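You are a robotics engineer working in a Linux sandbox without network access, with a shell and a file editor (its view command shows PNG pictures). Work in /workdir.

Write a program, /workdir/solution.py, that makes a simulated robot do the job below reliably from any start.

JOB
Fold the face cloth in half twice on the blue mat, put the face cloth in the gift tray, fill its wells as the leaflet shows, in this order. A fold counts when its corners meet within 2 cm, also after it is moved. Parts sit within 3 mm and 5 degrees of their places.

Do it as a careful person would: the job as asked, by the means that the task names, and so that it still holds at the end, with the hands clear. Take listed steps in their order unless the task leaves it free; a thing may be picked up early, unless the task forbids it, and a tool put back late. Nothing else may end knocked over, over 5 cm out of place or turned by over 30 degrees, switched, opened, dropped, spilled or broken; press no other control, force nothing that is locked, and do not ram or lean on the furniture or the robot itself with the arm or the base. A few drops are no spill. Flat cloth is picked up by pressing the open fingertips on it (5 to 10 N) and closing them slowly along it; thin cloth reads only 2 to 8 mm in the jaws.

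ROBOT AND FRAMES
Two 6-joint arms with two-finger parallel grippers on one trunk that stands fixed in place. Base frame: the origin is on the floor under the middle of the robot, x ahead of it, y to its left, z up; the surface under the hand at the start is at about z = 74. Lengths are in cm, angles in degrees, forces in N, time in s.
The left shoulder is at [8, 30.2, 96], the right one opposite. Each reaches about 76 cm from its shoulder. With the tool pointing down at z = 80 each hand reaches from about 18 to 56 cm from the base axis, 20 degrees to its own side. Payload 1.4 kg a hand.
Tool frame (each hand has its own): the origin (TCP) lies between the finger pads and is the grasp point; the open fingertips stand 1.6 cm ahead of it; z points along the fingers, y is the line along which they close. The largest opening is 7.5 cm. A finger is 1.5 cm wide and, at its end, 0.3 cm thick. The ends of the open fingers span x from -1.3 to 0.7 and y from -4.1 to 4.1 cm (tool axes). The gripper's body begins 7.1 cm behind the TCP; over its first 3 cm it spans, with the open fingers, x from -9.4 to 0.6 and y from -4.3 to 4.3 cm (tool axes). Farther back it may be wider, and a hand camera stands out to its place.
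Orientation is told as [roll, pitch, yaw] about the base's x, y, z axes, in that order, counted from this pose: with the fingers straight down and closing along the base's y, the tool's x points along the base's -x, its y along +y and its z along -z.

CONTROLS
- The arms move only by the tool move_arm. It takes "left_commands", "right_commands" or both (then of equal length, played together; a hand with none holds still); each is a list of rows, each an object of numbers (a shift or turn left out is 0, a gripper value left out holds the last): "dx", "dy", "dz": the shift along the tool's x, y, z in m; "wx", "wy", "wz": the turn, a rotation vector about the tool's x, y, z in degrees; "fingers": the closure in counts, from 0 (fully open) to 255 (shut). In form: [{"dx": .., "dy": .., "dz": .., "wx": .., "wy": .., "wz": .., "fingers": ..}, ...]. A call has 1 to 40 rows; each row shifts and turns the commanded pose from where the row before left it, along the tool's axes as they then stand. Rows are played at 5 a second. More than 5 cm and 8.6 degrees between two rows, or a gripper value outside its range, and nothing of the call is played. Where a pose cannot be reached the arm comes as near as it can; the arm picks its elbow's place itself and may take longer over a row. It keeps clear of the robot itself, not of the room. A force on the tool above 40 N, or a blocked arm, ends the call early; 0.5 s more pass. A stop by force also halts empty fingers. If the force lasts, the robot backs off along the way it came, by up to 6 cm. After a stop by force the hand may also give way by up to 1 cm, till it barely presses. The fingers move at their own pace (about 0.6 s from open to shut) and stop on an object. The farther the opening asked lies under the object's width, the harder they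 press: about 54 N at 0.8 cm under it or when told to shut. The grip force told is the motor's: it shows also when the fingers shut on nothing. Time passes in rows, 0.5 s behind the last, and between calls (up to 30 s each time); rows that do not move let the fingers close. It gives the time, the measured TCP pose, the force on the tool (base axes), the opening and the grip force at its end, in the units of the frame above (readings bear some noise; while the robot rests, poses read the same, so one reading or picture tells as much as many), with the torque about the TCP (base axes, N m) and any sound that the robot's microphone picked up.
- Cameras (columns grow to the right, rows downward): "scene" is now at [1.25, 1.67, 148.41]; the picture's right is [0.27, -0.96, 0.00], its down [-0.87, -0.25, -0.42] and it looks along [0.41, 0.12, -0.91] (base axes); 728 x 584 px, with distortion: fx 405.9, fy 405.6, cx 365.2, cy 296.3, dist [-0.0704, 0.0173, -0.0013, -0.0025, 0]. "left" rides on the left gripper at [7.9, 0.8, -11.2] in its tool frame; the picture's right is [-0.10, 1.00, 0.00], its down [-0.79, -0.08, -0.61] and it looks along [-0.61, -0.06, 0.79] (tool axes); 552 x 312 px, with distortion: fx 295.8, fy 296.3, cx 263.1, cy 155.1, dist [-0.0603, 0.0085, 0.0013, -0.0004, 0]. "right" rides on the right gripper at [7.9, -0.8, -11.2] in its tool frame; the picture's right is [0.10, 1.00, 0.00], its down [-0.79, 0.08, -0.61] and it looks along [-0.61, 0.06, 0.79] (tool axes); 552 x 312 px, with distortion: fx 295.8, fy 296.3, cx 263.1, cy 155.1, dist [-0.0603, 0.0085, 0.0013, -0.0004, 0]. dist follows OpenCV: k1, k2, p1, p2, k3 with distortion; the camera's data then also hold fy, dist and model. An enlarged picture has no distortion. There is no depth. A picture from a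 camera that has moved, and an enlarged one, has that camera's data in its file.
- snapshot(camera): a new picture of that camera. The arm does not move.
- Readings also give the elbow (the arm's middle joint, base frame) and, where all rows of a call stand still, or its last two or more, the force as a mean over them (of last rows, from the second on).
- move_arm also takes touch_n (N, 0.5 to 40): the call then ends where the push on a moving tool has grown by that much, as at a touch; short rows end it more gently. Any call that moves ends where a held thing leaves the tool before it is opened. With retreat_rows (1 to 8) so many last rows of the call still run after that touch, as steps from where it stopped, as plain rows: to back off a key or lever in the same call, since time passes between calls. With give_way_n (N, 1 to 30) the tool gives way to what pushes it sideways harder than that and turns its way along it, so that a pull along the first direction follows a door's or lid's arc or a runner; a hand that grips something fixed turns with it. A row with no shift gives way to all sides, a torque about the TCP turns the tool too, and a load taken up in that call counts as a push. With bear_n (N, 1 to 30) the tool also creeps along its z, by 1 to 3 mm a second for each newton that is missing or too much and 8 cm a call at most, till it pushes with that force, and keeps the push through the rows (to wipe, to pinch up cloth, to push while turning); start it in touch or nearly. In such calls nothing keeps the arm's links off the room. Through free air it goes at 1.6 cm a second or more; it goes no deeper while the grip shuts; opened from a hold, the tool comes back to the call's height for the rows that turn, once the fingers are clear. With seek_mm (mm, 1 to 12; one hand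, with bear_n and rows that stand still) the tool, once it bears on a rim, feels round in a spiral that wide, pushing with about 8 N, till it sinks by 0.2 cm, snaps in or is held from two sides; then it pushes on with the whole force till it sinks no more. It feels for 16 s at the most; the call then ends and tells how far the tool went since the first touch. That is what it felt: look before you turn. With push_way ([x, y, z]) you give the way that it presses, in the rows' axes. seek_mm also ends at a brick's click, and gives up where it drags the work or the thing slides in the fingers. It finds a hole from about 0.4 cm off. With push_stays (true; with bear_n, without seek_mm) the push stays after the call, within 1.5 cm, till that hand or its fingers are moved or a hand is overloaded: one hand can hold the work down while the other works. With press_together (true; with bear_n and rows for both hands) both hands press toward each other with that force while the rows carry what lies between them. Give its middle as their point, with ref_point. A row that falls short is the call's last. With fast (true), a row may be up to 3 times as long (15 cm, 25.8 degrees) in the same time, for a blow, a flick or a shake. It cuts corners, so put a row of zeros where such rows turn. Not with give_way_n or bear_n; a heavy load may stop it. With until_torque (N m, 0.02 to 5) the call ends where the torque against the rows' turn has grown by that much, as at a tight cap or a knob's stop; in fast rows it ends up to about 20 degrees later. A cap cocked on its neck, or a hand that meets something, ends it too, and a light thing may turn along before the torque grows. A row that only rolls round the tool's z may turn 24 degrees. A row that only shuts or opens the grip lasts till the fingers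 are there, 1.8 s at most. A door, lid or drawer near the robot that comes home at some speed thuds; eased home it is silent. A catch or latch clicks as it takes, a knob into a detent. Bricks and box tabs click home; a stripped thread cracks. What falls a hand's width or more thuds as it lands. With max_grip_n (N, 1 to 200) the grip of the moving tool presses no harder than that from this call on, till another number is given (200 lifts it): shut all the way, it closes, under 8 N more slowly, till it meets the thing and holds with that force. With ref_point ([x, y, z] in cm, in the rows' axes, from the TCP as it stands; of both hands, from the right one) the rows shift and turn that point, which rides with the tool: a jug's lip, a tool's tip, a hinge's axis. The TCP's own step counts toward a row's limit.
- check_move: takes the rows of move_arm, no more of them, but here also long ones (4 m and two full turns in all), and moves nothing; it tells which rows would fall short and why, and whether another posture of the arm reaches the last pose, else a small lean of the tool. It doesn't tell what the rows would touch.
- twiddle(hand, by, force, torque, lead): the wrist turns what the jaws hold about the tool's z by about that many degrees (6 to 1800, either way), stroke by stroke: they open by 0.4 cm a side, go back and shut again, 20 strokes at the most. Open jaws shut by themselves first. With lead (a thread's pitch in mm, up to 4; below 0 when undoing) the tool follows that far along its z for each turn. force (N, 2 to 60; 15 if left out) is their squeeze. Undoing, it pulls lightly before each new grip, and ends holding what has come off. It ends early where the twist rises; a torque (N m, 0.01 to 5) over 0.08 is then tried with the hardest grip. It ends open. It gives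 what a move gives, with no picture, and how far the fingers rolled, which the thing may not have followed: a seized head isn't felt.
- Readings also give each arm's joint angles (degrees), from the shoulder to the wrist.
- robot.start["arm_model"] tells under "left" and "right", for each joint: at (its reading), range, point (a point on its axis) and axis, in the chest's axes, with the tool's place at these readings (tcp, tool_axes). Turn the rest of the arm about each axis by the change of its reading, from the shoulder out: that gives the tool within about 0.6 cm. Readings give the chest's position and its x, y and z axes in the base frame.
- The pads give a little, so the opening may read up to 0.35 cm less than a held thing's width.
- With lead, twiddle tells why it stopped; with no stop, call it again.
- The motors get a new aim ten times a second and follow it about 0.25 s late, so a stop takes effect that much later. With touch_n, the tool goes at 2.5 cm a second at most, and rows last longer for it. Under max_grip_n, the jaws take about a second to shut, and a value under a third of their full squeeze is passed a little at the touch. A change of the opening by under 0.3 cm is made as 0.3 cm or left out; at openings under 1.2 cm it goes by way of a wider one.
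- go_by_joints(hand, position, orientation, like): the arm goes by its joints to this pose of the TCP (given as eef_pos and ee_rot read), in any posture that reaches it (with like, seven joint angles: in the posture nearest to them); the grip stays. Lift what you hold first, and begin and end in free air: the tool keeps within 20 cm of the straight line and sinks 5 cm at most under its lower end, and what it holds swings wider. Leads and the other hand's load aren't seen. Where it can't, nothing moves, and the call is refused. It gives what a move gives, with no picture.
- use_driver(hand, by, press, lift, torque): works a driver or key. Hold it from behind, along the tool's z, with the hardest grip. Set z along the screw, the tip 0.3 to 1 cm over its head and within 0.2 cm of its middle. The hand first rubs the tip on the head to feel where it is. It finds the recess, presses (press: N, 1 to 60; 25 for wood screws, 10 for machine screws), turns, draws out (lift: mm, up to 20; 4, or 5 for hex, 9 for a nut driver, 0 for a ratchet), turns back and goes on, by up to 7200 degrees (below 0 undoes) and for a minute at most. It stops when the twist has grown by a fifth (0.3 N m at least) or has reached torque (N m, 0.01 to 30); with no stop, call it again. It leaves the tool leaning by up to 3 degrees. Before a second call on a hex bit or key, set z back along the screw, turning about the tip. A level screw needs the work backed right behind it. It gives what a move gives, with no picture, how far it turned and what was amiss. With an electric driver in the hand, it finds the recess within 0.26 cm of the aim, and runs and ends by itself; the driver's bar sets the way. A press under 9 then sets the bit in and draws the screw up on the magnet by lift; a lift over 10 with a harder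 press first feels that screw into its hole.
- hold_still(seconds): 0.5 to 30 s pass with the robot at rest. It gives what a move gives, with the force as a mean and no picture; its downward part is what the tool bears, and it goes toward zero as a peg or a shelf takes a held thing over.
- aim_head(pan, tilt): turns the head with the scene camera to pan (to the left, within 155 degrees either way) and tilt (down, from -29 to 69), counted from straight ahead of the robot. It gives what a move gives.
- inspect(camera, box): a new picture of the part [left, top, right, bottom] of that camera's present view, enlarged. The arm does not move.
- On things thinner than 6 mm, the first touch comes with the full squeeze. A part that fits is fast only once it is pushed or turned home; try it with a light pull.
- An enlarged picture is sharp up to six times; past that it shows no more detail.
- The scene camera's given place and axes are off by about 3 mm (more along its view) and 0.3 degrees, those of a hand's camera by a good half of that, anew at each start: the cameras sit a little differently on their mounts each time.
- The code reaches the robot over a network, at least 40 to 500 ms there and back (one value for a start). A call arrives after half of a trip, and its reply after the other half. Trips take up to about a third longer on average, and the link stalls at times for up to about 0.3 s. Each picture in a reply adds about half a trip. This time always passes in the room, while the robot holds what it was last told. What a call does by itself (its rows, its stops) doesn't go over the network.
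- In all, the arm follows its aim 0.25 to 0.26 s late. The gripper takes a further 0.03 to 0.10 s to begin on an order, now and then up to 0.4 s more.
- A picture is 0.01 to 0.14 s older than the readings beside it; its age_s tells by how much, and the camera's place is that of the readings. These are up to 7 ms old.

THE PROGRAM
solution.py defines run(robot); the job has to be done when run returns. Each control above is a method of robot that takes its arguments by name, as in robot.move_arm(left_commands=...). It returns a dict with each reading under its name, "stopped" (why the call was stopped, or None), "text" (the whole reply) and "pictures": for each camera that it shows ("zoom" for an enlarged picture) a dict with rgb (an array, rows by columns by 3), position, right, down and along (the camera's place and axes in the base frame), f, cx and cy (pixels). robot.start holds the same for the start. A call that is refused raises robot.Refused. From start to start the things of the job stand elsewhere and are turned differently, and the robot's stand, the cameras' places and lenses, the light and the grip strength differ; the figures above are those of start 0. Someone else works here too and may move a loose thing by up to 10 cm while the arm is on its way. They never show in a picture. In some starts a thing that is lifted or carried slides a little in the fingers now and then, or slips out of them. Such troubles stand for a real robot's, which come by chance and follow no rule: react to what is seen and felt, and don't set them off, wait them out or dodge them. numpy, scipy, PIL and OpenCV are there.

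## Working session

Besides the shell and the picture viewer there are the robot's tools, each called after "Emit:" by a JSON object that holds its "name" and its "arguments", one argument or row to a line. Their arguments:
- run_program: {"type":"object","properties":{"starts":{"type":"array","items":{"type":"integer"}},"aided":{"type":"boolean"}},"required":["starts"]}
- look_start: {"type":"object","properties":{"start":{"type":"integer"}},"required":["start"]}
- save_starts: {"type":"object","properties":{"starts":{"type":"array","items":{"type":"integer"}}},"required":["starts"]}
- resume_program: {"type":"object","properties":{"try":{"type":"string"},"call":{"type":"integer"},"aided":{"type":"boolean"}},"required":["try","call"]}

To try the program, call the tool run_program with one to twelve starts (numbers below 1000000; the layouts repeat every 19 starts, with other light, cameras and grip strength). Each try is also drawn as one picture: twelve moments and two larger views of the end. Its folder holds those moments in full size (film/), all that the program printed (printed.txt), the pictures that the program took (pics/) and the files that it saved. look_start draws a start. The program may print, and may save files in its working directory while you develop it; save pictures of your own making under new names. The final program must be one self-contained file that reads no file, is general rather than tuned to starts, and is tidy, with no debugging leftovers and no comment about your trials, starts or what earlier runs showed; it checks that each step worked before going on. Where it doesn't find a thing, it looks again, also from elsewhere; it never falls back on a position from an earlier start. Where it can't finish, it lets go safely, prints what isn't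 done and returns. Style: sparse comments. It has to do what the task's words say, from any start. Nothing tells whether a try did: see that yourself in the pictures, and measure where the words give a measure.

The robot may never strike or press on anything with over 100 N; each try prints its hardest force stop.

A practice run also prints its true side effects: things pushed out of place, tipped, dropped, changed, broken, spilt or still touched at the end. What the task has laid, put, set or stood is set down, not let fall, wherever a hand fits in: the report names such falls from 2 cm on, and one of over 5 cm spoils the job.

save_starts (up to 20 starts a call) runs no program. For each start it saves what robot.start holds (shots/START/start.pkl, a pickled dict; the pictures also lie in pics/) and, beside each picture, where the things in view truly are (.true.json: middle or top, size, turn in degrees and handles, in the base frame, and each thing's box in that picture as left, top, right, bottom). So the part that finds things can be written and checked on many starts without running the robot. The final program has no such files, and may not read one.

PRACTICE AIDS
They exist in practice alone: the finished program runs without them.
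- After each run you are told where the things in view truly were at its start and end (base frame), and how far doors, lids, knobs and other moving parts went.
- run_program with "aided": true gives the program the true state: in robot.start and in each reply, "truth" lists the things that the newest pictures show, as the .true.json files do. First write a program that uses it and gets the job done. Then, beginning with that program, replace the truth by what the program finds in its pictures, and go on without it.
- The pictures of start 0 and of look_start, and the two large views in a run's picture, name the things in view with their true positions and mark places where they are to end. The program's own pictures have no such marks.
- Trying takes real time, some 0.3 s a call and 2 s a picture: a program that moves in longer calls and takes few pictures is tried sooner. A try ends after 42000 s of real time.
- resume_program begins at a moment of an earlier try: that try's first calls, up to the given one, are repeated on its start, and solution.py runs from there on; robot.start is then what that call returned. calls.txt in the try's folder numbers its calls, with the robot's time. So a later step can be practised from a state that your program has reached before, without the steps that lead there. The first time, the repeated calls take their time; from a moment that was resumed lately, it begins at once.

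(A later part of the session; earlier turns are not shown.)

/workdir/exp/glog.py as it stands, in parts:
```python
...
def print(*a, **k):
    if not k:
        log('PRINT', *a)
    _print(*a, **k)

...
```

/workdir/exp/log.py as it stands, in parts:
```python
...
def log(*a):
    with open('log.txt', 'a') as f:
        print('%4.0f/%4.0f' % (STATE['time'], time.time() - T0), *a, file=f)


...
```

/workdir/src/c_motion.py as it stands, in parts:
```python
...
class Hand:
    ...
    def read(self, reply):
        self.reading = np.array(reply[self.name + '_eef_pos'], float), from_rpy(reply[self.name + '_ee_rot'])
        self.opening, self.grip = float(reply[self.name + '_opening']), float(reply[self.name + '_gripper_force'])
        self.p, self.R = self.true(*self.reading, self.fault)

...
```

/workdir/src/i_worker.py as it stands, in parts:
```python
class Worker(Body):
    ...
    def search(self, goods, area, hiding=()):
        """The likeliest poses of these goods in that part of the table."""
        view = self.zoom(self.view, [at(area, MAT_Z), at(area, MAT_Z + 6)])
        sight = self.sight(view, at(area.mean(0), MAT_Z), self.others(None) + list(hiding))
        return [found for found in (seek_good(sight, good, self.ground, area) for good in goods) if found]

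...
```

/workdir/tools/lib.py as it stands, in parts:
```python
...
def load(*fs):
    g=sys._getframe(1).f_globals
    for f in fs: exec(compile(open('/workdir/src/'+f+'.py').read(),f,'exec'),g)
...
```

```bash
cd /workdir && cat > tools/t67.py <<'EOF'
"""corners in the fold's own axes after each call of the second fold"""
import sys,re,pickle,numpy as np
for r in sys.argv[1:]:
    L=open('/workdir/'+r+'/log.txt').read().split('\n')
    st={}
    with open('/workdir/'+r+'/state.pkl','rb') as f:
        while True:
            try: st.update(pickle.load(f))
            except EOFError: break
    _,ahead,side=list(st.values())[0]
    i=[k for k,l in enumerate(L) if '== fold_once' in l][0];j=[k for k,l in enumerate(L) if '== fold_twice' in l][0]
    a=np.radians(ahead);M=np.array([[np.cos(a),np.sin(a)],[side*np.sin(a),-side*np.cos(a)]])
    C=lambda l:np.array(eval(re.search(r'\[\[.*\]\]',l)[0]))
    c0=C(L[i]);u=c0[:,:2]@M.T;order=np.lexsort((c0[:,2],u[:,1]<u[:,1].mean()));order=order[[0,1,3,2]];o=c0[order[0],:2]
    print('#',r,'side',side,order)
    for l in L[i:j+1]:
        m=re.search(r' (\d+r) .*?([lr])\[([-\d. ]+)\] e(\[.*?\]) Fz(\S+) o(\S+)',l)
        if 'shortfall' in l and '<' in l or 'sighted' in l: print('     ',l[10:60])
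        if '[[' in l and m and 'quad' not in l:
            c=C(l)[order];p=np.array(m[3].split(),float)
            print(m[1].rjust(3),m[2],'(%.1f %.1f %.1f)'%(*(M@(p[:2]-o)),p[2]-74),'o'+m[6],*('%d(%.1f %.1f %.1f)'%(k,*(M@(q[:2]-o)),q[2]-74) for k,q in zip((1,2,3,0),c)),re.search(r't(\d+\.\d)',l)[0])
EOF
python3 tools/t67.py runs/031_start133 runs/031_start135 runs/031_start140
```

```text
# runs/031_start133 side 1 [1 2 3 0]
 1r l (-33.9 -52.3 25.3) o4.89 1(0.0 0.0 0.8) 2(0.9 -0.3 2.0) 3(0.4 -27.2 1.6) 0(0.4 -27.4 0.3) t76.0
18r l (5.3 -26.6 5.8) o4.89 1(0.0 0.0 0.8) 2(0.9 -0.3 2.0) 3(0.4 -27.2 1.6) 0(0.4 -27.4 0.3) t76.0
          sighted left 0.53 [30.4 34.5 74. ] -90 lean 0
 1r l (5.3 -27.1 3.2) o4.89 1(0.0 0.0 0.8) 2(0.9 -0.3 2.0) 3(0.4 -27.2 1.6) 0(0.4 -27.4 0.3) t76.0
 1r l (5.1 -26.8 3.1) o4.89 1(0.0 0.0 0.8) 2(0.9 -0.3 2.0) 3(0.4 -27.2 1.6) 0(0.4 -27.4 0.3) t76.0
 7r l (5.0 -26.8 2.6) o4.89 1(0.0 0.0 0.8) 2(0.9 -0.3 2.0) 3(0.4 -27.2 1.6) 0(0.4 -27.4 0.3) t76.0
 7r l (5.0 -26.8 1.4) o4.87 1(0.0 0.0 0.8) 2(0.9 -0.3 2.0) 3(0.5 -27.2 1.7) 0(0.4 -27.4 0.3) t76.0
10r l (5.0 -24.8 1.6) o0.67 1(0.1 -0.0 0.8) 2(0.9 -0.3 2.0) 3(1.7 -25.7 3.2) 0(1.8 -26.1 1.7) t77.2
 1r l (5.1 -24.5 2.7) o0.45 1(0.1 -0.0 0.8) 2(0.9 -0.3 2.0) 3(2.1 -25.9 4.0) 0(2.3 -26.2 2.5) t78.0
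 4r l (5.4 -20.4 5.8) o0.45 1(0.1 -0.0 0.8) 2(0.9 -0.3 2.0) 3(2.5 -21.8 7.0) 0(2.9 -22.0 6.0) t81.0
15r l (6.3 -3.5 5.5) o0.43 1(0.1 -0.0 0.8) 2(0.9 -0.3 1.9) 3(3.4 -4.7 7.0) 0(3.6 -5.4 5.9) t81.0
 1r l (5.9 -3.8 5.4) o0.43 1(0.1 -0.0 0.8) 2(0.8 -0.3 1.9) 3(3.1 -5.1 6.8) 0(3.3 -5.9 5.7) t80.8
 1r l (5.7 -4.1 5.4) o0.43 1(0.1 -0.0 0.8) 2(0.8 -0.3 1.9) 3(2.9 -5.3 6.7) 0(3.1 -6.1 5.5) t80.7
      < shortfall 0.8699361830743636
 8r l (5.6 -14.3 10.2) o0.43 1(0.1 -0.0 0.8) 2(0.9 -0.3 1.9) 3(2.8 -16.1 11.2) 0(3.2 -16.4 10.1) t85.2
10r l (5.7 -3.3 5.5) o0.43 1(0.1 -0.0 0.8) 2(0.8 -0.3 1.9) 3(2.9 -4.5 7.0) 0(3.4 -5.3 6.0) t81.0
 1r l (5.8 -3.3 5.5) o0.43 1(0.1 -0.0 0.8) 2(0.9 -0.3 1.9) 3(2.9 -4.4 6.9) 0(3.4 -5.2 6.0) t80.9
      < shortfall 1.001757240598532
 8r l (5.6 -13.2 10.1) o0.43 1(0.1 -0.0 0.8) 2(0.9 -0.3 1.9) 3(3.0 -15.1 11.1) 0(3.4 -15.4 10.1) t85.1
10r l (5.8 -2.3 5.3) o0.43 1(0.1 -0.0 0.8) 2(0.8 -0.3 1.9) 3(2.9 -3.4 6.7) 0(3.5 -4.3 5.8) t80.7
 1r l (5.9 -2.1 5.5) o0.43 1(0.1 -0.0 0.8) 2(0.8 -0.3 1.9) 3(3.0 -3.3 6.9) 0(3.6 -4.1 5.9) t80.9
      < shortfall -0.33549579511534056
 1r l (5.8 -1.8 4.5) o0.43 1(0.1 -0.0 0.8) 2(0.7 -0.4 1.8) 3(3.0 -3.0 6.0) 0(3.5 -3.8 5.1) t80.4
 1r l (5.8 -1.8 4.5) o4.34 1(0.1 -0.0 0.8) 2(0.7 -0.3 1.7) 3(1.8 1.2 4.2) 0(1.0 -0.7 3.7) t78.3
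12r l (5.8 4.9 10.1) o4.34 1(0.0 0.0 0.7) 2(0.5 -0.3 1.2) 3(1.5 2.0 1.7) 0(0.8 -0.4 2.8) t78.1
29r l (-33.9 -52.5 25.1) o4.34 1(0.0 0.0 0.7) 2(0.5 -0.3 1.2) 3(1.5 2.0 1.7) 0(0.8 -0.4 2.8) t78.1
# runs/031_start135 side 1 [1 2 3 0]
 1r l (-37.2 -45.3 25.1) o4.93 1(0.0 0.0 0.4) 2(0.6 0.8 1.7) 3(-0.5 -26.8 1.6) 0(-0.1 -27.5 0.3) t75.8
18r l (4.3 -26.4 6.0) o4.93 1(0.0 0.0 0.4) 2(0.6 0.8 1.7) 3(-0.5 -26.8 1.6) 0(-0.1 -27.5 0.3) t75.8
          sighted left 0.45 [33.9 44.  74. ] -87 lean 0
 1r l (4.3 -26.8 3.3) o4.93 1(0.0 0.0 0.4) 2(0.6 0.8 1.7) 3(-0.5 -26.8 1.6) 0(-0.1 -27.5 0.3) t75.8
 1r l (4.3 -26.7 3.1) o4.93 1(0.0 0.0 0.4) 2(0.6 0.8 1.7) 3(-0.5 -26.8 1.6) 0(-0.1 -27.5 0.3) t75.8
 7r l (4.2 -26.7 2.4) o4.93 1(0.0 0.0 0.4) 2(0.6 0.8 1.7) 3(-0.5 -26.8 1.6) 0(-0.1 -27.5 0.3) t75.8
 7r l (4.1 -26.7 1.5) o4.93 1(0.0 0.0 0.4) 2(0.6 0.8 1.7) 3(-0.4 -26.9 1.6) 0(-0.1 -27.5 0.3) t75.8
10r l (4.2 -24.5 1.7) o0.87 1(0.0 -0.1 0.4) 2(0.5 0.7 1.7) 3(0.5 -25.3 3.7) 0(1.0 -26.8 0.7) t77.7
 1r l (4.2 -24.4 2.6) o0.73 1(0.0 -0.1 0.4) 2(0.5 0.7 1.7) 3(0.1 -25.0 4.2) 0(0.9 -26.5 1.2) t78.2
 4r l (4.4 -20.3 5.4) o0.73 1(0.0 -0.1 0.4) 2(0.5 0.7 1.7) 3(0.1 -19.8 7.1) 0(1.8 -22.8 4.3) t81.1
15r l (5.2 -3.5 5.5) o0.73 1(0.0 -0.1 0.4) 2(0.5 0.7 1.6) 3(0.7 -1.9 6.4) 0(1.7 -5.6 5.2) t80.5
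 1r l (5.0 -3.6 5.4) o0.73 1(0.0 -0.1 0.4) 2(0.5 0.7 1.6) 3(0.6 -1.9 6.2) 0(1.4 -5.7 5.1) t80.4
      < shortfall -0.2925918424149007
 1r l (5.0 -3.4 4.5) o0.73 1(0.0 -0.1 0.4) 2(0.5 0.7 1.6) 3(0.6 -1.5 5.3) 0(1.4 -5.4 4.1) t79.5
 1r l (5.0 -3.4 4.4) o4.31 1(0.0 -0.1 0.4) 2(0.4 0.7 1.5) 3(0.4 -0.1 3.6) 0(0.7 -1.3 4.5) t78.7
12r l (5.0 3.4 9.8) o4.31 1(0.0 -0.1 0.3) 2(0.3 0.7 0.9) 3(0.2 0.4 1.7) 0(0.6 -0.3 2.9) t77.1
24r l (-37.1 -45.2 25.4) o4.31 1(0.0 -0.1 0.3) 2(0.3 0.7 0.9) 3(0.2 0.4 1.7) 0(0.6 -0.3 2.9) t77.1
# runs/031_start140 side 1 [1 2 3 0]
 1r l (-35.4 -60.3 25.0) o4.93 1(0.0 0.0 0.4) 2(0.9 0.6 1.7) 3(-0.3 -26.8 1.5) 0(-0.1 -27.3 0.3) t75.8
20r l (4.2 -26.0 6.0) o4.93 1(0.0 0.0 0.4) 2(0.9 0.6 1.7) 3(-0.3 -26.8 1.5) 0(-0.1 -27.3 0.3) t75.8
          sighted left 0.74 [31.5 26.9 74. ] -89 lean 0
 1r l (4.2 -26.6 3.3) o4.93 1(0.0 0.0 0.4) 2(0.9 0.6 1.7) 3(-0.3 -26.8 1.5) 0(-0.1 -27.3 0.3) t75.8
 1r l (3.9 -26.6 3.1) o4.93 1(0.0 0.0 0.4) 2(0.9 0.6 1.7) 3(-0.3 -26.8 1.5) 0(-0.1 -27.3 0.3) t75.8
 1r l (4.0 -26.6 3.1) o4.93 1(0.0 0.0 0.4) 2(0.9 0.6 1.7) 3(-0.3 -26.8 1.5) 0(-0.1 -27.3 0.3) t75.8
 7r l (4.1 -26.5 2.6) o4.93 1(0.0 0.0 0.4) 2(0.9 0.6 1.7) 3(-0.3 -26.8 1.5) 0(-0.1 -27.3 0.3) t75.8
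 7r l (4.1 -26.5 1.4) o4.93 1(0.0 0.0 0.4) 2(0.9 0.6 1.7) 3(-0.3 -26.8 1.5) 0(-0.1 -27.3 0.3) t75.8
10r l (4.1 -24.4 1.6) o1.01 1(0.0 0.0 0.4) 2(0.9 0.5 1.7) 3(1.2 -22.7 3.8) 0(1.1 -23.8 3.1) t77.8
 1r l (4.1 -24.2 2.8) o0.95 1(0.0 0.0 0.4) 2(0.9 0.5 1.7) 3(0.2 -24.4 3.9) 0(0.6 -24.9 3.5) t77.9
 4r l (4.2 -19.9 5.6) o0.95 1(0.0 0.0 0.4) 2(0.9 0.5 1.7) 3(0.3 -19.8 7.1) 0(0.5 -20.2 6.1) t81.1
15r l (4.8 -3.3 5.5) o0.95 1(0.0 0.0 0.4) 2(0.8 0.6 1.6) 3(0.7 -2.2 6.0) 0(0.9 -2.9 5.1) t81.3
 1r l (4.7 -3.3 5.6) o0.95 1(0.0 0.0 0.4) 2(0.8 0.6 1.6) 3(0.6 -2.2 6.1) 0(0.9 -2.9 5.2) t81.4
 1r l (4.4 -3.5 5.4) o0.95 1(0.0 0.0 0.4) 2(0.8 0.5 1.6) 3(0.4 -2.4 5.7) 0(0.7 -3.0 4.9) t81.1
      < shortfall 0.6269458731926065
 8r l (4.4 -13.2 9.9) o0.95 1(0.0 0.0 0.4) 2(0.9 0.5 1.7) 3(0.3 -12.8 11.1) 0(0.5 -13.0 10.1) t85.1
10r l (4.5 -3.0 5.4) o0.95 1(0.0 0.0 0.4) 2(0.8 0.6 1.6) 3(0.3 -2.1 5.9) 0(0.6 -2.7 4.8) t81.3
 1r l (4.6 -3.0 5.4) o0.95 1(0.0 0.0 0.4) 2(0.8 0.6 1.6) 3(0.4 -2.0 5.9) 0(0.6 -2.7 4.8) t81.3
 1r l (4.8 -2.7 5.5) o0.95 1(0.0 0.0 0.4) 2(0.9 0.6 1.6) 3(0.6 -1.8 6.2) 0(0.9 -2.4 5.1) t81.7
      < shortfall 0.7864550965464931
 8r l (4.6 -12.5 10.0) o0.95 1(0.0 0.0 0.4) 2(0.9 0.5 1.7) 3(0.3 -12.2 11.0) 0(0.5 -12.2 9.6) t85.0
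10r l (4.8 -2.0 5.6) o0.95 1(0.0 0.0 0.4) 2(0.8 0.6 1.6) 3(0.6 -1.1 6.0) 0(0.9 -1.6 4.7) t81.4
 1r l (4.7 -2.1 5.3) o0.95 1(0.0 0.0 0.4) 2(0.8 0.6 1.5) 3(0.6 -1.0 5.7) 0(0.8 -1.5 4.4) t81.1
      < shortfall 0.14030115712357302
 1r l (4.7 -1.7 4.5) o0.95 1(0.0 0.0 0.4) 2(0.8 0.6 1.4) 3(0.8 -0.6 5.1) 0(0.9 -1.1 3.9) t80.6
 1r l (4.7 -1.7 4.5) o4.36 1(0.0 0.0 0.4) 2(0.7 0.6 1.3) 3(1.0 1.3 3.7) 0(0.5 -0.5 2.9) t78.7
11r l (4.8 5.3 10.1) o4.36 1(0.0 0.0 0.4) 2(0.7 0.6 0.9) 3(0.9 1.9 1.9) 0(0.4 -0.4 2.2) t78.2
34r l (-35.9 -60.1 25.3) o4.36 1(0.0 0.0 0.4) 2(0.7 0.6 0.9) 3(0.9 1.9 1.9) 0(0.4 -0.4 2.2) t78.2
```

```bash
cd /workdir && cat tools/t45.py; grep -n "def timed_pics" -A12 tools/*.py | head -30
```

```text
exec(open('/workdir/tools/t9.py').read().split("if __name__")[0])
import re,ast
C=lambda l:(lambda m:np.array(ast.literal_eval(m.group(0))) if m else None)(re.search(r'\[\[[-\d.,\[\]]+\]\]',l))
ims=[]
for r in sys.argv[2:]:
    l=[l for l in open(f'runs/{r}/log.txt') if sys.argv[1] in l][0];t=float(l.split('/')[0]);c=C(l)
    best=None
    for x,f in timed_pics(r):
        if x>t-.6 and 'zoom' in f:
            v=View(pic(f))
            if v.holds(c).all() and v.f[0]>1300: break
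    im=v.rgb.copy()
    for i,q in enumerate(v.project(c)): cv2.circle(im,tuple(q.round().astype(int)),3,(255,0,0),-1);cv2.putText(im,str(i),tuple(q.round().astype(int)+4),0,.5,(0,0,0))
    cv2.putText(im,r[-2:],(5,20),0,.7,(0,0,0),2);ims.append(im)
sheet(ims,3,w=500)
tools/lib.py:21:def timed_pics(r):
tools/lib.py-22-    """[(time, path)] of the pictures that a run took"""
tools/lib.py-23-    calls=[x.split() for x in open(f'/workdir/runs/{r}/calls.txt') if x[0].isdigit()]
tools/lib.py-24-    ts=[float(x[1]) for x in calls if x[3] in('inspect','snapshot')]
tools/lib.py-25-    fs=[f for f in sorted(glob.glob(f'/workdir/runs/{r}/pics/*.png'),key=lambda f:int(os.path.basename(f).split('_')[0])) if not os.path.basename(f).startswith('000')]
tools/lib.py-26-    return list(zip(ts,fs))
```

```bash
cd /workdir && python3 tools/t45.py "== fold_twice" 031_start133 031_start135 031_start140 031_start143 031_start146 031_start147; grep -n "def sheet" -A8 tools/lib.py | head -12
```

```text
9:def sheet(ims,cols,path='/workdir/pics/a.png',w=None):
10-    import numpy as np
11-    ims=[Image.fromarray(np.asarray(i)) if not isinstance(i,Image.Image) else i for i in ims]
12-    if w: ims=[i.resize((w,int(i.height*w/i.width)),Image.LANCZOS) for i in ims]
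13-    W=max(i.width for i in ims);rows=[ims[k:k+cols] for k in range(0,len(ims),cols)]
14-    H=[max(i.height for i in r) for r in rows]
15-    S=Image.new('RGB',(W*min(cols,len(ims)),sum(H)))
16-    for j,r in enumerate(rows):
17-        for k,i in enumerate(r): S.paste(i,(W*k,sum(H[:j])))
```

View /workdir/pics/a.png

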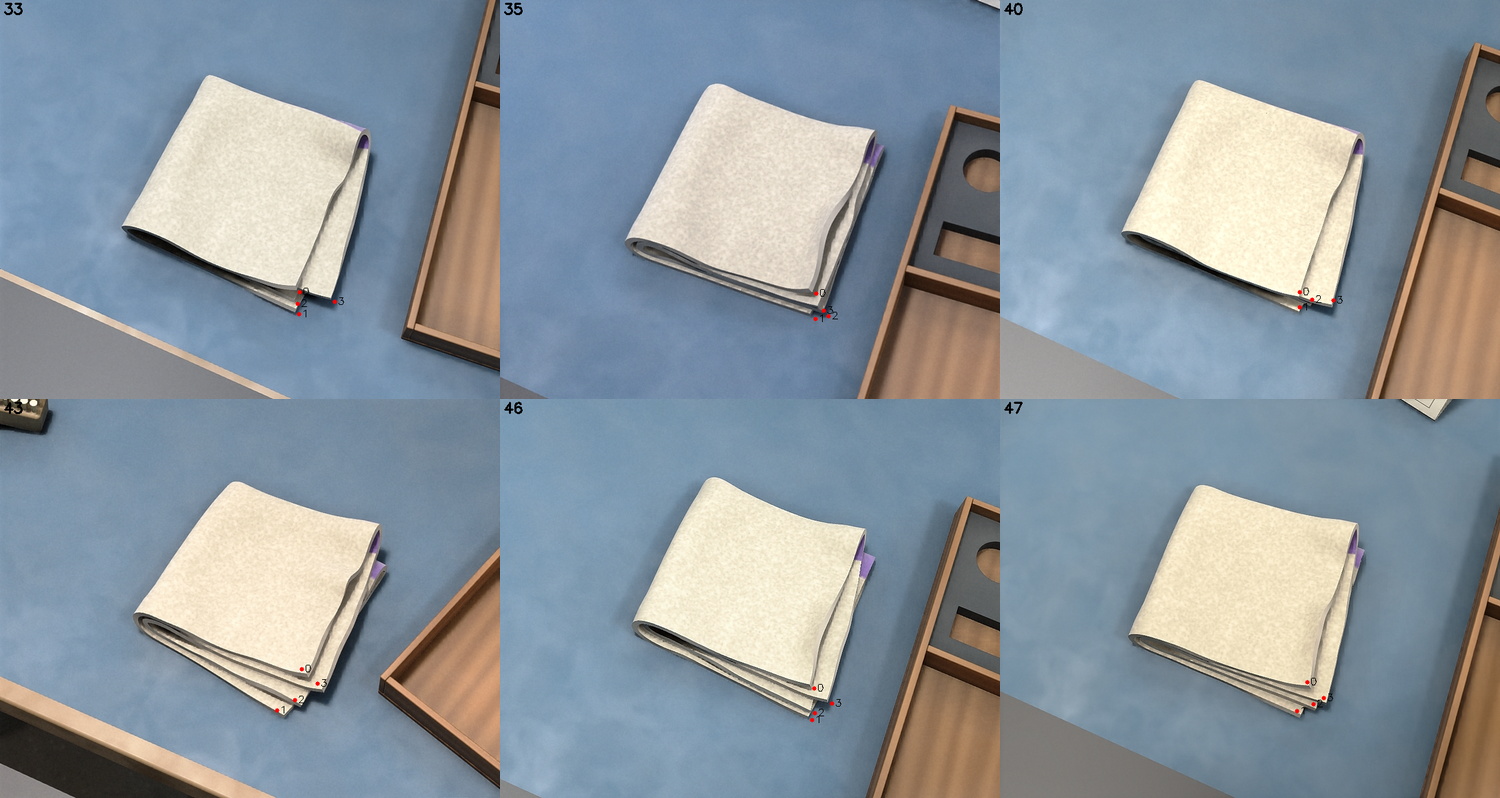

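```bash
cd /workdir && cat > tools/t68.py <<'EOF'
"""draw-in of the second fold against how the layers were held"""
import sys,re,pickle,numpy as np
np.set_printoptions(precision=1,suppress=True)
for r in sys.argv[1:]:
  try:
    L=open('/workdir/'+r+'/log.txt').read().split('\n')
    st={}
    with open('/workdir/'+r+'/state.pkl','rb') as f:
        while True:
            try: st.update(pickle.load(f))
            except EOFError: break
    _,ahead,side=list(st.values())[0]
    i=[k for k,l in enumerate(L) if '== fold_once' in l][0];j=[k for k,l in enumerate(L) if '== fold_twice' in l][0]
    a=np.radians(ahead);M=np.array([[np.cos(a),np.sin(a)],[side*np.sin(a),-side*np.cos(a)]])
    C=lambda l:np.array(eval(re.search(r'\[\[.*\]\]',l)[0]))
    c0=C(L[i]);u=c0[:,:2]@M.T;order=np.lexsort((c0[:,2],u[:,1]<u[:,1].mean()));order=order[[0,1,3,2]];o=c0[order[0],:2]
    rows=[]
    for l in L[i:j+1]:
        m=re.search(r' (\d+r) .*?([lr])\[([-\d. ]+)\] e(\[.*?\]) Fz(\S+) o(\S+)',l)
        if '[[' in l and m and 'quad' not in l:
            c=C(l)[order];p=np.array(m[3].split(),float)
            rows.append((float(m[6]),np.r_[M@(p[:2]-o),p[2]-74],np.c_[(c[:,:2]-o)@M.T,c[:,2]-74],float(re.search(r't(\d+\.\d)',l)[1])))
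    k=max(k for k,x in enumerate(rows) if x[0]<2);g=max(q for q in range(k) if rows[q][0]>2)
    A,H,E=rows[g][2],rows[k],rows[-1][2];D=lambda c,s:c[1,1]-c[0,1]+s*(c[2,1]-c[3,1])
    print(r[-7:],'grip a%.1f u%.1f'%(rows[g][1][0]-A[3,0],rows[g][1][1]-A[3,1]),'3-0 before',(A[2]-A[3])[:2],'o%.2f'%H[0],'held 3',H[2][2]-H[1],'0',H[2][3]-H[1],'hand u%.1f'%H[1][1],'D %.1f'%(D(E,1)-D(A,-1)),'u0 %.1f u3 %.1f'%(E[3,1],E[2,1]),'a0 %.1f a3 %.1f'%(E[3,0]-H[1][0]+rows[g][1][0]-A[3,0],E[2,0]-H[1][0]+rows[g][1][0]-A[2,0]),'top',rows[-1][3])
  except Exception as e: print(r,repr(e))
EOF
python3 tools/t68.py data/r028_* data/r029_* data/r030_* data/r031_*
```

```text
data/r028_69 FileNotFoundError(2, 'No such file or directory')
data/r028_70 FileNotFoundError(2, 'No such file or directory')
data/r028_71 FileNotFoundError(2, 'No such file or directory')
data/r028_72 FileNotFoundError(2, 'No such file or directory')
data/r028_73 FileNotFoundError(2, 'No such file or directory')
data/r028_74 FileNotFoundError(2, 'No such file or directory')
data/r028_75 FileNotFoundError(2, 'No such file or directory')
data/r028_76 FileNotFoundError(2, 'No such file or directory')
data/r028_77 FileNotFoundError(2, 'No such file or directory')
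data/r028_78 FileNotFoundError(2, 'No such file or directory')
data/r028_79 FileNotFoundError(2, 'No such file or directory')
data/r028_80 FileNotFoundError(2, 'No such file or directory')
r029_88 grip a3.5 u1.3 3-0 before [-0.9  1.4] o0.49 held 3 [-4.1  0.9  0.1] 0 [-1.8 -1.9  0.6] hand u-1.6 D 3.6 u0 -1.4 u3 0.8 a0 0.9 a3 0.3 top 78.5
r029_89 grip a1.1 u1.6 3-0 before [-2.  1.] o0.42 held 3 [-2.  -2.  -0.3] 0 [-0.7 -0.4 -1. ] hand u-2.9 D 2.9 u0 -1.2 u3 1.1 a0 0.7 a3 0.6 top 79.2
r029_90 grip a3.7 u1.0 3-0 before [-0.8  1.4] o0.62 held 3 [-3.9  2.   0.3] 0 [-2.8 -1.5 -0.9] hand u-2.6 D 2.5 u0 0.1 u3 1.2 a0 0.4 a3 0.2 top 77.3
r029_91 grip a3.7 u1.2 3-0 before [-0.6  1.4] o0.60 held 3 [-4.  1.  1.] 0 [-2.8 -2.8 -0.6] hand u-2.2 D 2.3 u0 -0.0 u3 1.0 a0 -0.2 a3 -0.1 top 76.8
r029_97 grip a3.8 u1.4 3-0 before [-0.6  1.3] o0.67 held 3 [-4.1  1.   0.8] 0 [-3.  -2.7 -0.1] hand u-1.8 D 2.0 u0 0.2 u3 1.2 a0 0.1 a3 -0.2 top 77.2
r029_99 grip a3.1 u1.0 3-0 before [-1.2  1.5] o0.58 held 3 [-4.1  1.3 -0.6] 0 [-2.2 -0.2  0.6] hand u-2.8 D 2.5 u0 -1.5 u3 -0.5 a0 -1.0 a3 -0.4 top 77.1
030_114 grip a4.2 u1.0 3-0 before [-0.8  1. ] o1.01 held 3 [-4.6  0.8  0.7] 0 [-3.7 -0.1 -0.2] hand u-2.9 D 2.9 u0 -2.0 u3 -0.2 a0 -0.3 a3 -0.2 top 77.9
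030_115 grip a3.0 u1.3 3-0 before [-0.9  1.1] o0.66 held 3 [-3.2  1.4  0.6] 0 [-2.8 -1.6 -1.1] hand u-2.6 D 2.6 u0 -0.4 u3 1.1 a0 -0.0 a3 0.2 top 77.2
030_117 grip a1.8 u0.8 3-0 before [-1.2  1.3] o0.45 held 3 [-1.8  1.2  0.7] 0 [-1.  -0.3 -0.4] hand u-2.7 D 3.0 u0 0.2 u3 2.0 a0 1.4 a3 1.8 top 79.5
030_120 grip a2.9 u1.4 3-0 before [-0.5  0.8] o0.68 held 3 [-3.3  1.4  0.7] 0 [-2.2 -2.4  0.1] hand u-2.7 D 2.0 u0 -0.3 u3 0.8 a0 -0.2 a3 -0.3 top 77.1
030_121 grip a2.7 u0.8 3-0 before [-0.5  0.6] o0.67 held 3 [-2.7 -1.1  0.7] 0 [-2.3 -1.6 -1. ] hand u-2.0 D 2.1 u0 0.3 u3 1.7 a0 -0.1 a3 0.2 top 76.9
030_122 grip a3.7 u1.2 3-0 before [-0.4  0.8] o0.66 held 3 [-3.6 -1.4  0.2] 0 [-3.8 -1.7 -1.3] hand u2.0 D 2.5 u0 4.4 u3 6.0 a0 -0.2 a3 0.0 top 77.3
031_133 grip a4.6 u0.6 3-0 before [0.1 0.2] o0.43 held 3 [-2.8 -1.3  1.5] 0 [-2.3 -2.1  0.6] hand u-1.8 D 2.6 u0 -0.4 u3 2.0 a0 -0.4 a3 0.2 top 78.1
031_135 grip a4.2 u0.8 3-0 before [-0.3  0.7] o0.73 held 3 [-4.4  2.   0.8] 0 [-3.6 -2.  -0.4] hand u-3.4 D 1.3 u0 -0.3 u3 0.4 a0 -0.2 a3 -0.3 top 77.1
031_140 grip a4.2 u0.8 3-0 before [-0.2  0.5] o0.95 held 3 [-3.9  1.1  0.6] 0 [-3.8  0.6 -0.6] hand u-1.7 D 2.8 u0 -0.4 u3 1.9 a0 -0.1 a3 0.6 top 78.2
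031_143 grip a3.4 u1.8 3-0 before [-0.2  0.6] o0.96 held 3 [-3.1 -1.9  0.8] 0 [-2.8 -3.3 -0.9] hand u-2.1 D 1.9 u0 0.2 u3 1.5 a0 -0.0 a3 -0.1 top 77.4
031_146 grip a3.8 u0.9 3-0 before [-0.4  0.1] o0.68 held 3 [-3.6 -0.9  0.4] 0 [-3.1 -2.  -0.7] hand u-3.7 D 1.6 u0 -0.8 u3 0.7 a0 0.1 a3 0.3 top 77.1
031_147 grip a4.1 u1.3 3-0 before [-0.3  0.5] o0.66 held 3 [-3.4  1.7  0.9] 0 [-2.7 -2.6 -0.2] hand u-2.7 D 2.1 u0 -0.2 u3 1.3 a0 0.5 a3 0.6 top 77.5
```

```bash
cd /workdir && cat > tools/t69.py <<'EOF'
"""first fold: hands and held corners against the laid corners, in the fold's axes"""
import sys,re,pickle,numpy as np
np.set_printoptions(precision=1,suppress=True)
for r in sys.argv[1:]:
    L=open('/workdir/'+r+'/log.txt').read().split('\n')
    st={}
    with open('/workdir/'+r+'/state.pkl','rb') as f:
        while True:
            try: st.update(pickle.load(f))
            except EOFError: break
    _,ahead,side=list(st.values())[0]
    j=[k for k,l in enumerate(L) if '== fold_once' in l][0];i=[k for k,l in enumerate(L[:j]) if '< laid_corners' in l][-1]
    a=np.radians(ahead);M=np.array([[np.cos(a),np.sin(a)],[side*np.sin(a),-side*np.cos(a)]])
    C=lambda l:np.array(eval(re.search(r'\[\[.*\]\]',l)[0]))
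    c0=C(L[j]);u=c0[:,:2]@M.T;order=np.lexsort((c0[:,2],u[:,1]<u[:,1].mean()));order=order[[0,1,3,2]]
    print('#',r,'side',side);seen=np.array(re.findall(r'-?\d+\.\d*',L[i].split('corners')[1]),float).reshape(2,2)
    for k,l in enumerate(L[i-2:j+1]):
        m=re.findall(r' ([lr])\[([-\d. ]+)\] e\[.*?\] Fz\S+ o(\S+)',l)
        if 'leads [' in l: print('      ',l[10:60])
        if len(m)==2 and (k==0 or 'leads' in L[i-2+k+1] or float(m[0][2])>2):
            c=C(l)[order];P={h:np.array(p.split(),float) for h,p,o in m};R,Lf=(P['r'],P['l'])[::side];f=lambda v:M@v[:2]
            if k==0: b=c;print('  seen err',f(seen[::side][0]-c[0,:2]),f(seen[::side][1]-c[3,:2]))
            print('  hands',f(R-b[0]),f(Lf-b[3]),'z%.1f'%(R[2]-74),'o',m[0][2],m[1][2],'| 2-1',f(c[1]-c[0]),'3-0',f(c[2]-c[3]),'| moved 1',f(c[0]-b[0]),'0',f(c[3]-b[3]))
EOF
python3 tools/t69.py data/r031_*
```

```text
# data/r031_133 side 1
  seen err [-0.  -0.4] [-0.  -0.3]
  hands [17.3  0. ] [16.7  2.8] z11.4 o 0.43 0.38 | 2-1 [17.7  0.9] 3-0 [17.2  1.9] | moved 1 [0. 0.] 0 [0. 0.]
  hands [ 3.1 -0.8] [1.6 2. ] z3.7 o 0.43 0.38 | 2-1 [3.7 0.2] 3-0 [2.4 1.1] | moved 1 [0. 0.] 0 [-0.2  0. ]
       < corner_leads [ 2.1 -0.8]
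  hands [ 2.3 -1.3] [2.  1.4] z3.7 o 0.43 0.38 | 2-1 [ 2.9 -0.3] 3-0 [3.2 0.4] | moved 1 [0.1 0.1] 0 [-0.5  0. ]
       < corner_leads [ 1.2 -0.5]
  hands [ 2.2 -1.5] [1.6 1.5] z3.0 o 3.02 2.98 | 2-1 [ 1.6 -0.4] 3-0 [1.  0.7] | moved 1 [-0.5 -0.2] 0 [-0.4  0. ]
  hands [-1.2 -1.4] [-1.3  1.4] z10.2 o 3.04 2.98 | 2-1 [ 0.9 -0.3] 3-0 [0.  0.2] | moved 1 [-0.9 -0.2] 0 [-0.5  0. ]
  hands [ 0.3 50.4] [-34.8 -25. ] z24.1 o 3.04 2.98 | 2-1 [ 0.9 -0.3] 3-0 [0.  0.2] | moved 1 [-0.9 -0.2] 0 [-0.5  0. ]
# data/r031_135 side 1
  seen err [ 0.  -0.5] [ 0.1 -0.6]
  hands [18.2 -1.2] [16.9  1.7] z11.4 o 0.50 0.53 | 2-1 [19.   0.3] 3-0 [17.7  0.8] | moved 1 [0. 0.] 0 [0. 0.]
  hands [ 3.2 -0.9] [1.9 1.8] z3.9 o 0.50 0.53 | 2-1 [4.3 0.8] 3-0 [2.9 0.9] | moved 1 [0. 0.] 0 [0. 0.]
       < corner_leads [ 1.7 -0.2]
  hands [ 2.6 -1.1] [1.8 1.6] z3.9 o 0.50 0.53 | 2-1 [3.6 0.7] 3-0 [2.8 0.8] | moved 1 [0. 0.] 0 [0. 0.]
       < corner_leads [ 1.  -0.2]
  hands [ 2.2 -1.1] [1.3 1.6] z3.4 o 3.00 3.02 | 2-1 [1.1 0.6] 3-0 [0.6 1.1] | moved 1 [0. 0.] 0 [0. 0.]
  hands [-0.9 -0.8] [-1.5  1.6] z10.8 o 3.00 3.02 | 2-1 [0.6 0.8] 3-0 [-0.4  0.8] | moved 1 [-0.1 -0. ] 0 [0. 0.]
  hands [-8.6 59.2] [-37.1 -17.8] z24.0 o 3.00 3.02 | 2-1 [0.6 0.8] 3-0 [-0.4  0.8] | moved 1 [-0.1 -0. ] 0 [0. 0.]
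# data/r031_140 side 1
  seen err [-0.4 -0. ] [-0.3 -0.1]
  hands [16.8 -0.1] [17.1  2.4] z11.6 o 0.47 0.43 | 2-1 [17.9  1. ] 3-0 [18.8  1.5] | moved 1 [0. 0.] 0 [0. 0.]
  hands [ 2.6 -0.8] [1.5 2. ] z4.0 o 0.47 0.43 | 2-1 [3.8 0.4] 3-0 [3.6 0.9] | moved 1 [0.2 0.1] 0 [-0.2 -0. ]
       < corner_leads [ 1.2 -0.1]
  hands [ 2.3 -0.7] [1.2 1.9] z3.1 o 2.95 3.04 | 2-1 [1.8 0.5] 3-0 [0.7 0.7] | moved 1 [-0.2 -0. ] 0 [-0.2 -0. ]
  hands [-0.8 -0.4] [-1.9  1.9] z10.6 o 2.95 3.04 | 2-1 [0.9 0.6] 3-0 [-0.2  0.5] | moved 1 [-0.2  0.1] 0 [-0.2 -0. ]
  hands [-2.2 43.5] [-35.5 -33.1] z23.8 o 2.95 3.04 | 2-1 [0.9 0.6] 3-0 [-0.2  0.5] | moved 1 [-0.2  0.1] 0 [-0.2 -0. ]
# data/r031_143 side 1
  seen err [-0.3  0.6] [-0.2  0.6]
  hands [18.6  0.4] [17.   3.1] z11.3 o 0.33 0.37 | 2-1 [19.3  0.3] 3-0 [18.3  1.1] | moved 1 [0. 0.] 0 [0. 0.]
  hands [2.9 0.2] [1.6 2.9] z3.8 o 0.33 0.37 | 2-1 [3.9 0.6] 3-0 [3.3 1.2] | moved 1 [0. 0.] 0 [0. 0.]
       < corner_leads [ 2.2 -0.3]
  hands [ 2.  -0.1] [1.5 2.5] z3.8 o 0.33 0.37 | 2-1 [2.8 0.4] 3-0 [3.3 0.8] | moved 1 [-0.  -0.1] 0 [-0.1  0. ]
       < corner_leads [ 1.1 -0.4]
  hands [ 2.1 -0.3] [1.4 2.3] z3.5 o 3.03 2.96 | 2-1 [2.1 0.8] 3-0 [0.8 0.6] | moved 1 [-0.6 -0.3] 0 [-0.1  0. ]
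  hands [-1.6  0.3] [-1.5  2.2] z10.2 o 3.03 2.96 | 2-1 [1.3 0.8] 3-0 [-0.4  0.5] | moved 1 [-1.7  0. ] 0 [ 0.2 -0. ]
  hands [-1.5 60.2] [-43. -13.] z24.2 o 3.03 2.96 | 2-1 [1.3 0.8] 3-0 [-0.4  0.5] | moved 1 [-1.7  0. ] 0 [ 0.2 -0. ]
# data/r031_146 side 1
  seen err [-0.  -0.4] [-0.1 -0.4]
  hands [18.6 -1.3] [17.2  1.6] z11.3 o 0.38 0.49 | 2-1 [19.2  0.2] 3-0 [17.9  0.6] | moved 1 [0. 0.] 0 [0. 0.]
  hands [ 3.  -0.9] [1.6 1.9] z3.8 o 0.38 0.49 | 2-1 [3.9 0.6] 3-0 [2.4 1. ] | moved 1 [ 0.1 -0. ] 0 [0. 0.]
       < corner_leads [ 2.3 -0.7]
  hands [ 2.1 -1.5] [1.8 1.3] z3.8 o 0.38 0.49 | 2-1 [ 2.8 -0. ] 3-0 [2.6 0.3] | moved 1 [0.1 0.1] 0 [0. 0.]
       < corner_leads [ 1.2 -0.3]
  hands [ 1.9 -1.6] [1.3 1.3] z3.1 o 2.97 2.98 | 2-1 [ 1.4 -0.4] 3-0 [0.3 0.5] | moved 1 [-0.5 -0.1] 0 [0. 0.]
  hands [-1.1 -1.5] [-1.7  1.2] z10.6 o 2.97 2.98 | 2-1 [ 0.6 -0. ] 3-0 [-0.4  0.2] | moved 1 [-0.6 -0.1] 0 [0. 0.]
  hands [-4.1 39.3] [-43.7 -34.8] z24.1 o 2.97 2.98 | 2-1 [ 0.6 -0. ] 3-0 [-0.4  0.2] | moved 1 [-0.6 -0.1] 0 [0. 0.]
# data/r031_147 side 1
  seen err [-0.3  0.3] [-0.4  0.3]
  hands [16.7  0.6] [16.9  2.9] z11.3 o 0.53 0.46 | 2-1 [17.8  1.4] 3-0 [18.   1.7] | moved 1 [0. 0.] 0 [0. 0.]
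  hands [2.7 0.1] [1.3 2.3] z3.8 o 0.53 0.46 | 2-1 [4.1 1.1] 3-0 [2.4 1.3] | moved 1 [0.1 0. ] 0 [-0.1 -0. ]
       < corner_leads [ 1.4 -0.7]
  hands [ 2.6 -0.3] [1.7 2. ] z3.8 o 0.53 0.46 | 2-1 [3.8 0.6] 3-0 [2.8 1. ] | moved 1 [0.1 0.1] 0 [-0.1 -0. ]
       < corner_leads [ 1.1 -0.3]
  hands [ 2.5 -0.4] [1.2 1.7] z3.2 o 3.01 2.97 | 2-1 [2.  0.6] 3-0 [0.5 0.7] | moved 1 [-0.4 -0.1] 0 [-0.3 -0. ]
  hands [-0.8 -0.1] [-1.9  1.9] z10.5 o 3.01 2.97 | 2-1 [1.  0.8] 3-0 [-0.4  0.5] | moved 1 [-0.6 -0. ] 0 [-0.3 -0. ]
  hands [-1.7 44.1] [-33.5 -33. ] z23.7 o 3.01 2.97 | 2-1 [1.  0.8] 3-0 [-0.4  0.5] | moved 1 [-0.6 -0. ] 0 [-0.3 -0. ]
```

```bash
cd /workdir && cat > tools/t70.py <<'EOF'
"""seen quads against the true corners, in the fold's axes (frame offset taken from the laid corners)"""
import sys,re,pickle,numpy as np
np.set_printoptions(precision=1,suppress=True)
N=lambda s:np.array(re.findall(r'-?\d+\.\d*',s),float).reshape(-1,2)
for r in sys.argv[1:]:
    L=open('/workdir/'+r+'/log.txt').read().split('\n')
    st={}
    with open('/workdir/'+r+'/state.pkl','rb') as f:
        while True:
            try: st.update(pickle.load(f))
            except EOFError: break
    _,ahead,side=list(st.values())[0]
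    j=[k for k,l in enumerate(L) if '== fold_once' in l][0];i=[k for k,l in enumerate(L[:j]) if '< laid_corners' in l][-1]
    a=np.radians(ahead);M=np.array([[np.cos(a),np.sin(a)],[side*np.sin(a),-side*np.cos(a)]]);f=lambda v:M@v[:2]
    C=lambda l:np.array(eval(re.search(r'\[\[.*\]\]',l)[0]))
    c0=C(L[j]);u=c0[:,:2]@M.T;order=np.lexsort((c0[:,2],u[:,1]<u[:,1].mean()));order=order[[0,1,3,2]]
    b=C(L[i-2])[order];seen=N(L[i].split('corners')[1])[::side];off=(seen-b[[0,3],:2]).mean(0)
    q=N([l for l in L[j:] if '< quad' in l][0].split('quad')[1])-off;c=c0[order];n=q[[0,3]][::side]
    print(r[-7:],'laid',f(seen[0]-off-b[0,:2]),f(seen[1]-off-b[3,:2]),'| static near-c1',f(n[0]-c[0,:2]),'laid-c1',f(seen[0]-off-c[0,:2]),'2-1',f(c[1]-c[0]),'| moving near-c0',f(n[1]-c[3,:2]),'laid-c0',f(seen[1]-off-c[3,:2]),'3-0',f(c[2]-c[3]))
EOF
python3 tools/t70.py data/r031_* data/r030_* data/r029_*; grep -n "CLOTH_SIDE\b.*=" src/*.py | head -2
```

```text
031_133 laid [-0. -0.] [0. 0.] | static near-c1 [0.3 0.1] laid-c1 [0.9 0.1] 2-1 [ 0.9 -0.3] | moving near-c0 [0.1 0. ] laid-c0 [0.5 0. ] 3-0 [0.  0.2]
031_135 laid [-0.1  0. ] [ 0.1 -0. ] | static near-c1 [-0.1  0.7] laid-c1 [0.  0.1] 2-1 [0.6 0.8] | moving near-c0 [0.  0.7] laid-c0 [ 0.1 -0. ] 3-0 [-0.4  0.8]
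031_140 laid [-0.1  0. ] [ 0.1 -0. ] | static near-c1 [0.  0.7] laid-c1 [ 0.2 -0. ] 2-1 [0.9 0.6] | moving near-c0 [0.  0.3] laid-c0 [ 0.3 -0. ] 3-0 [-0.2  0.5]
031_143 laid [-0.  0.] [ 0. -0.] | static near-c1 [0.3 0.7] laid-c1 [ 1.7 -0. ] 2-1 [1.3 0.8] | moving near-c0 [-0.   0.6] laid-c0 [-0.1  0. ] 3-0 [-0.4  0.5]
031_146 laid [ 0. -0.] [-0.  0.] | static near-c1 [0.1 0.2] laid-c1 [0.7 0.1] 2-1 [ 0.6 -0. ] | moving near-c0 [-0.   0.2] laid-c0 [-0.  0.] 3-0 [-0.4  0.2]
031_147 laid [0. 0.] [-0. -0.] | static near-c1 [0.2 0.6] laid-c1 [0.6 0. ] 2-1 [1.  0.8] | moving near-c0 [-0.1  0.4] laid-c0 [0.2 0. ] 3-0 [-0.4  0.5]
030_114 laid [ 0. -0.] [-0.  0.] | static near-c1 [0.5 0.8] laid-c1 [ 0.3 -0.2] 2-1 [0.9 0.9] | moving near-c0 [-0.4  0.6] laid-c0 [ 0. -0.] 3-0 [-0.9  1. ]
030_115 laid [ 0.  -0.1] [-0.   0.1] | static near-c1 [0.6 0.6] laid-c1 [ 0.7 -1.3] 2-1 [0.8 0.7] | moving near-c0 [-0.8  0.4] laid-c0 [ 1.1 -1. ] 3-0 [-0.9  1.3]
030_117 laid [ 0.  -0.2] [-0.   0.2] | static near-c1 [0.1 1.2] laid-c1 [-0.1 -0.2] 2-1 [0.7 1.3] | moving near-c0 [-1.   0.6] laid-c0 [0.1 0.1] 3-0 [-1.3  1.2]
030_120 laid [0. 0.] [-0. -0.] | static near-c1 [0.2 0.7] laid-c1 [0.2 0. ] 2-1 [0.6 0.8] | moving near-c0 [-0.4  0.3] laid-c0 [0.1 0. ] 3-0 [-0.7  0.8]
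030_121 laid [-0.  -0.1] [0.  0.1] | static near-c1 [0.  0.6] laid-c1 [-0.  -0.2] 2-1 [0.5 0.6] | moving near-c0 [-0.4  0.5] laid-c0 [0.  0.1] 3-0 [-0.7  0.7]
030_122 laid [0.  0.2] [-0.  -0.2] | static near-c1 [0.3 0.3] laid-c1 [0.7 0.2] 2-1 [ 0.7 -0.1] | moving near-c0 [-0.1  0.3] laid-c0 [ 1.1 -0.1] 3-0 [-0.5  0.8]
r029_88 laid [-0.2  0. ] [ 0.2 -0. ] | static near-c1 [0.1 1.3] laid-c1 [0.3 0.2] 2-1 [1.9 1.5] | moving near-c0 [-0.3  0.5] laid-c0 [ 0.3 -0. ] 3-0 [-0.9  1.4]
r029_89 laid [0. 0.] [-0. -0.] | static near-c1 [0.2 1.3] laid-c1 [0.2 0. ] 2-1 [0.8 1.3] | moving near-c0 [-1.4  0.3] laid-c0 [-0. -0.] 3-0 [-1.8  1.6]
r029_90 laid [-0.1  0.1] [ 0.1 -0.1] | static near-c1 [0.3 1.2] laid-c1 [ 0.3 -0.2] 2-1 [0.5 1.1] | moving near-c0 [-0.7  0.3] laid-c0 [ 0.1 -0.1] 3-0 [-1.   1.4]
r029_91 laid [-0.1 -0.1] [0.1 0.1] | static near-c1 [-0.   1.6] laid-c1 [-0.1 -0.1] 2-1 [0.7 1.3] | moving near-c0 [-0.4  0.5] laid-c0 [0.1 0.1] 3-0 [-0.7  1.4]
r029_97 laid [-0.2  0.1] [ 0.2 -0.1] | static near-c1 [0.2 1.4] laid-c1 [0.1 0.1] 2-1 [0.7 1.6] | moving near-c0 [-0.2  0.6] laid-c0 [ 0.2 -0.1] 3-0 [-0.7  1.2]
r029_99 laid [0.1 0.1] [-0.1 -0.1] | static near-c1 [0.4 1.2] laid-c1 [0.3 0.2] 2-1 [0.5 1. ] | moving near-c0 [-0.7  0.2] laid-c0 [-0.2 -0.1] 3-0 [-1.2  1.5]
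src/g_clothsee.py:3:CLOTH_SIDE = 27.6
```

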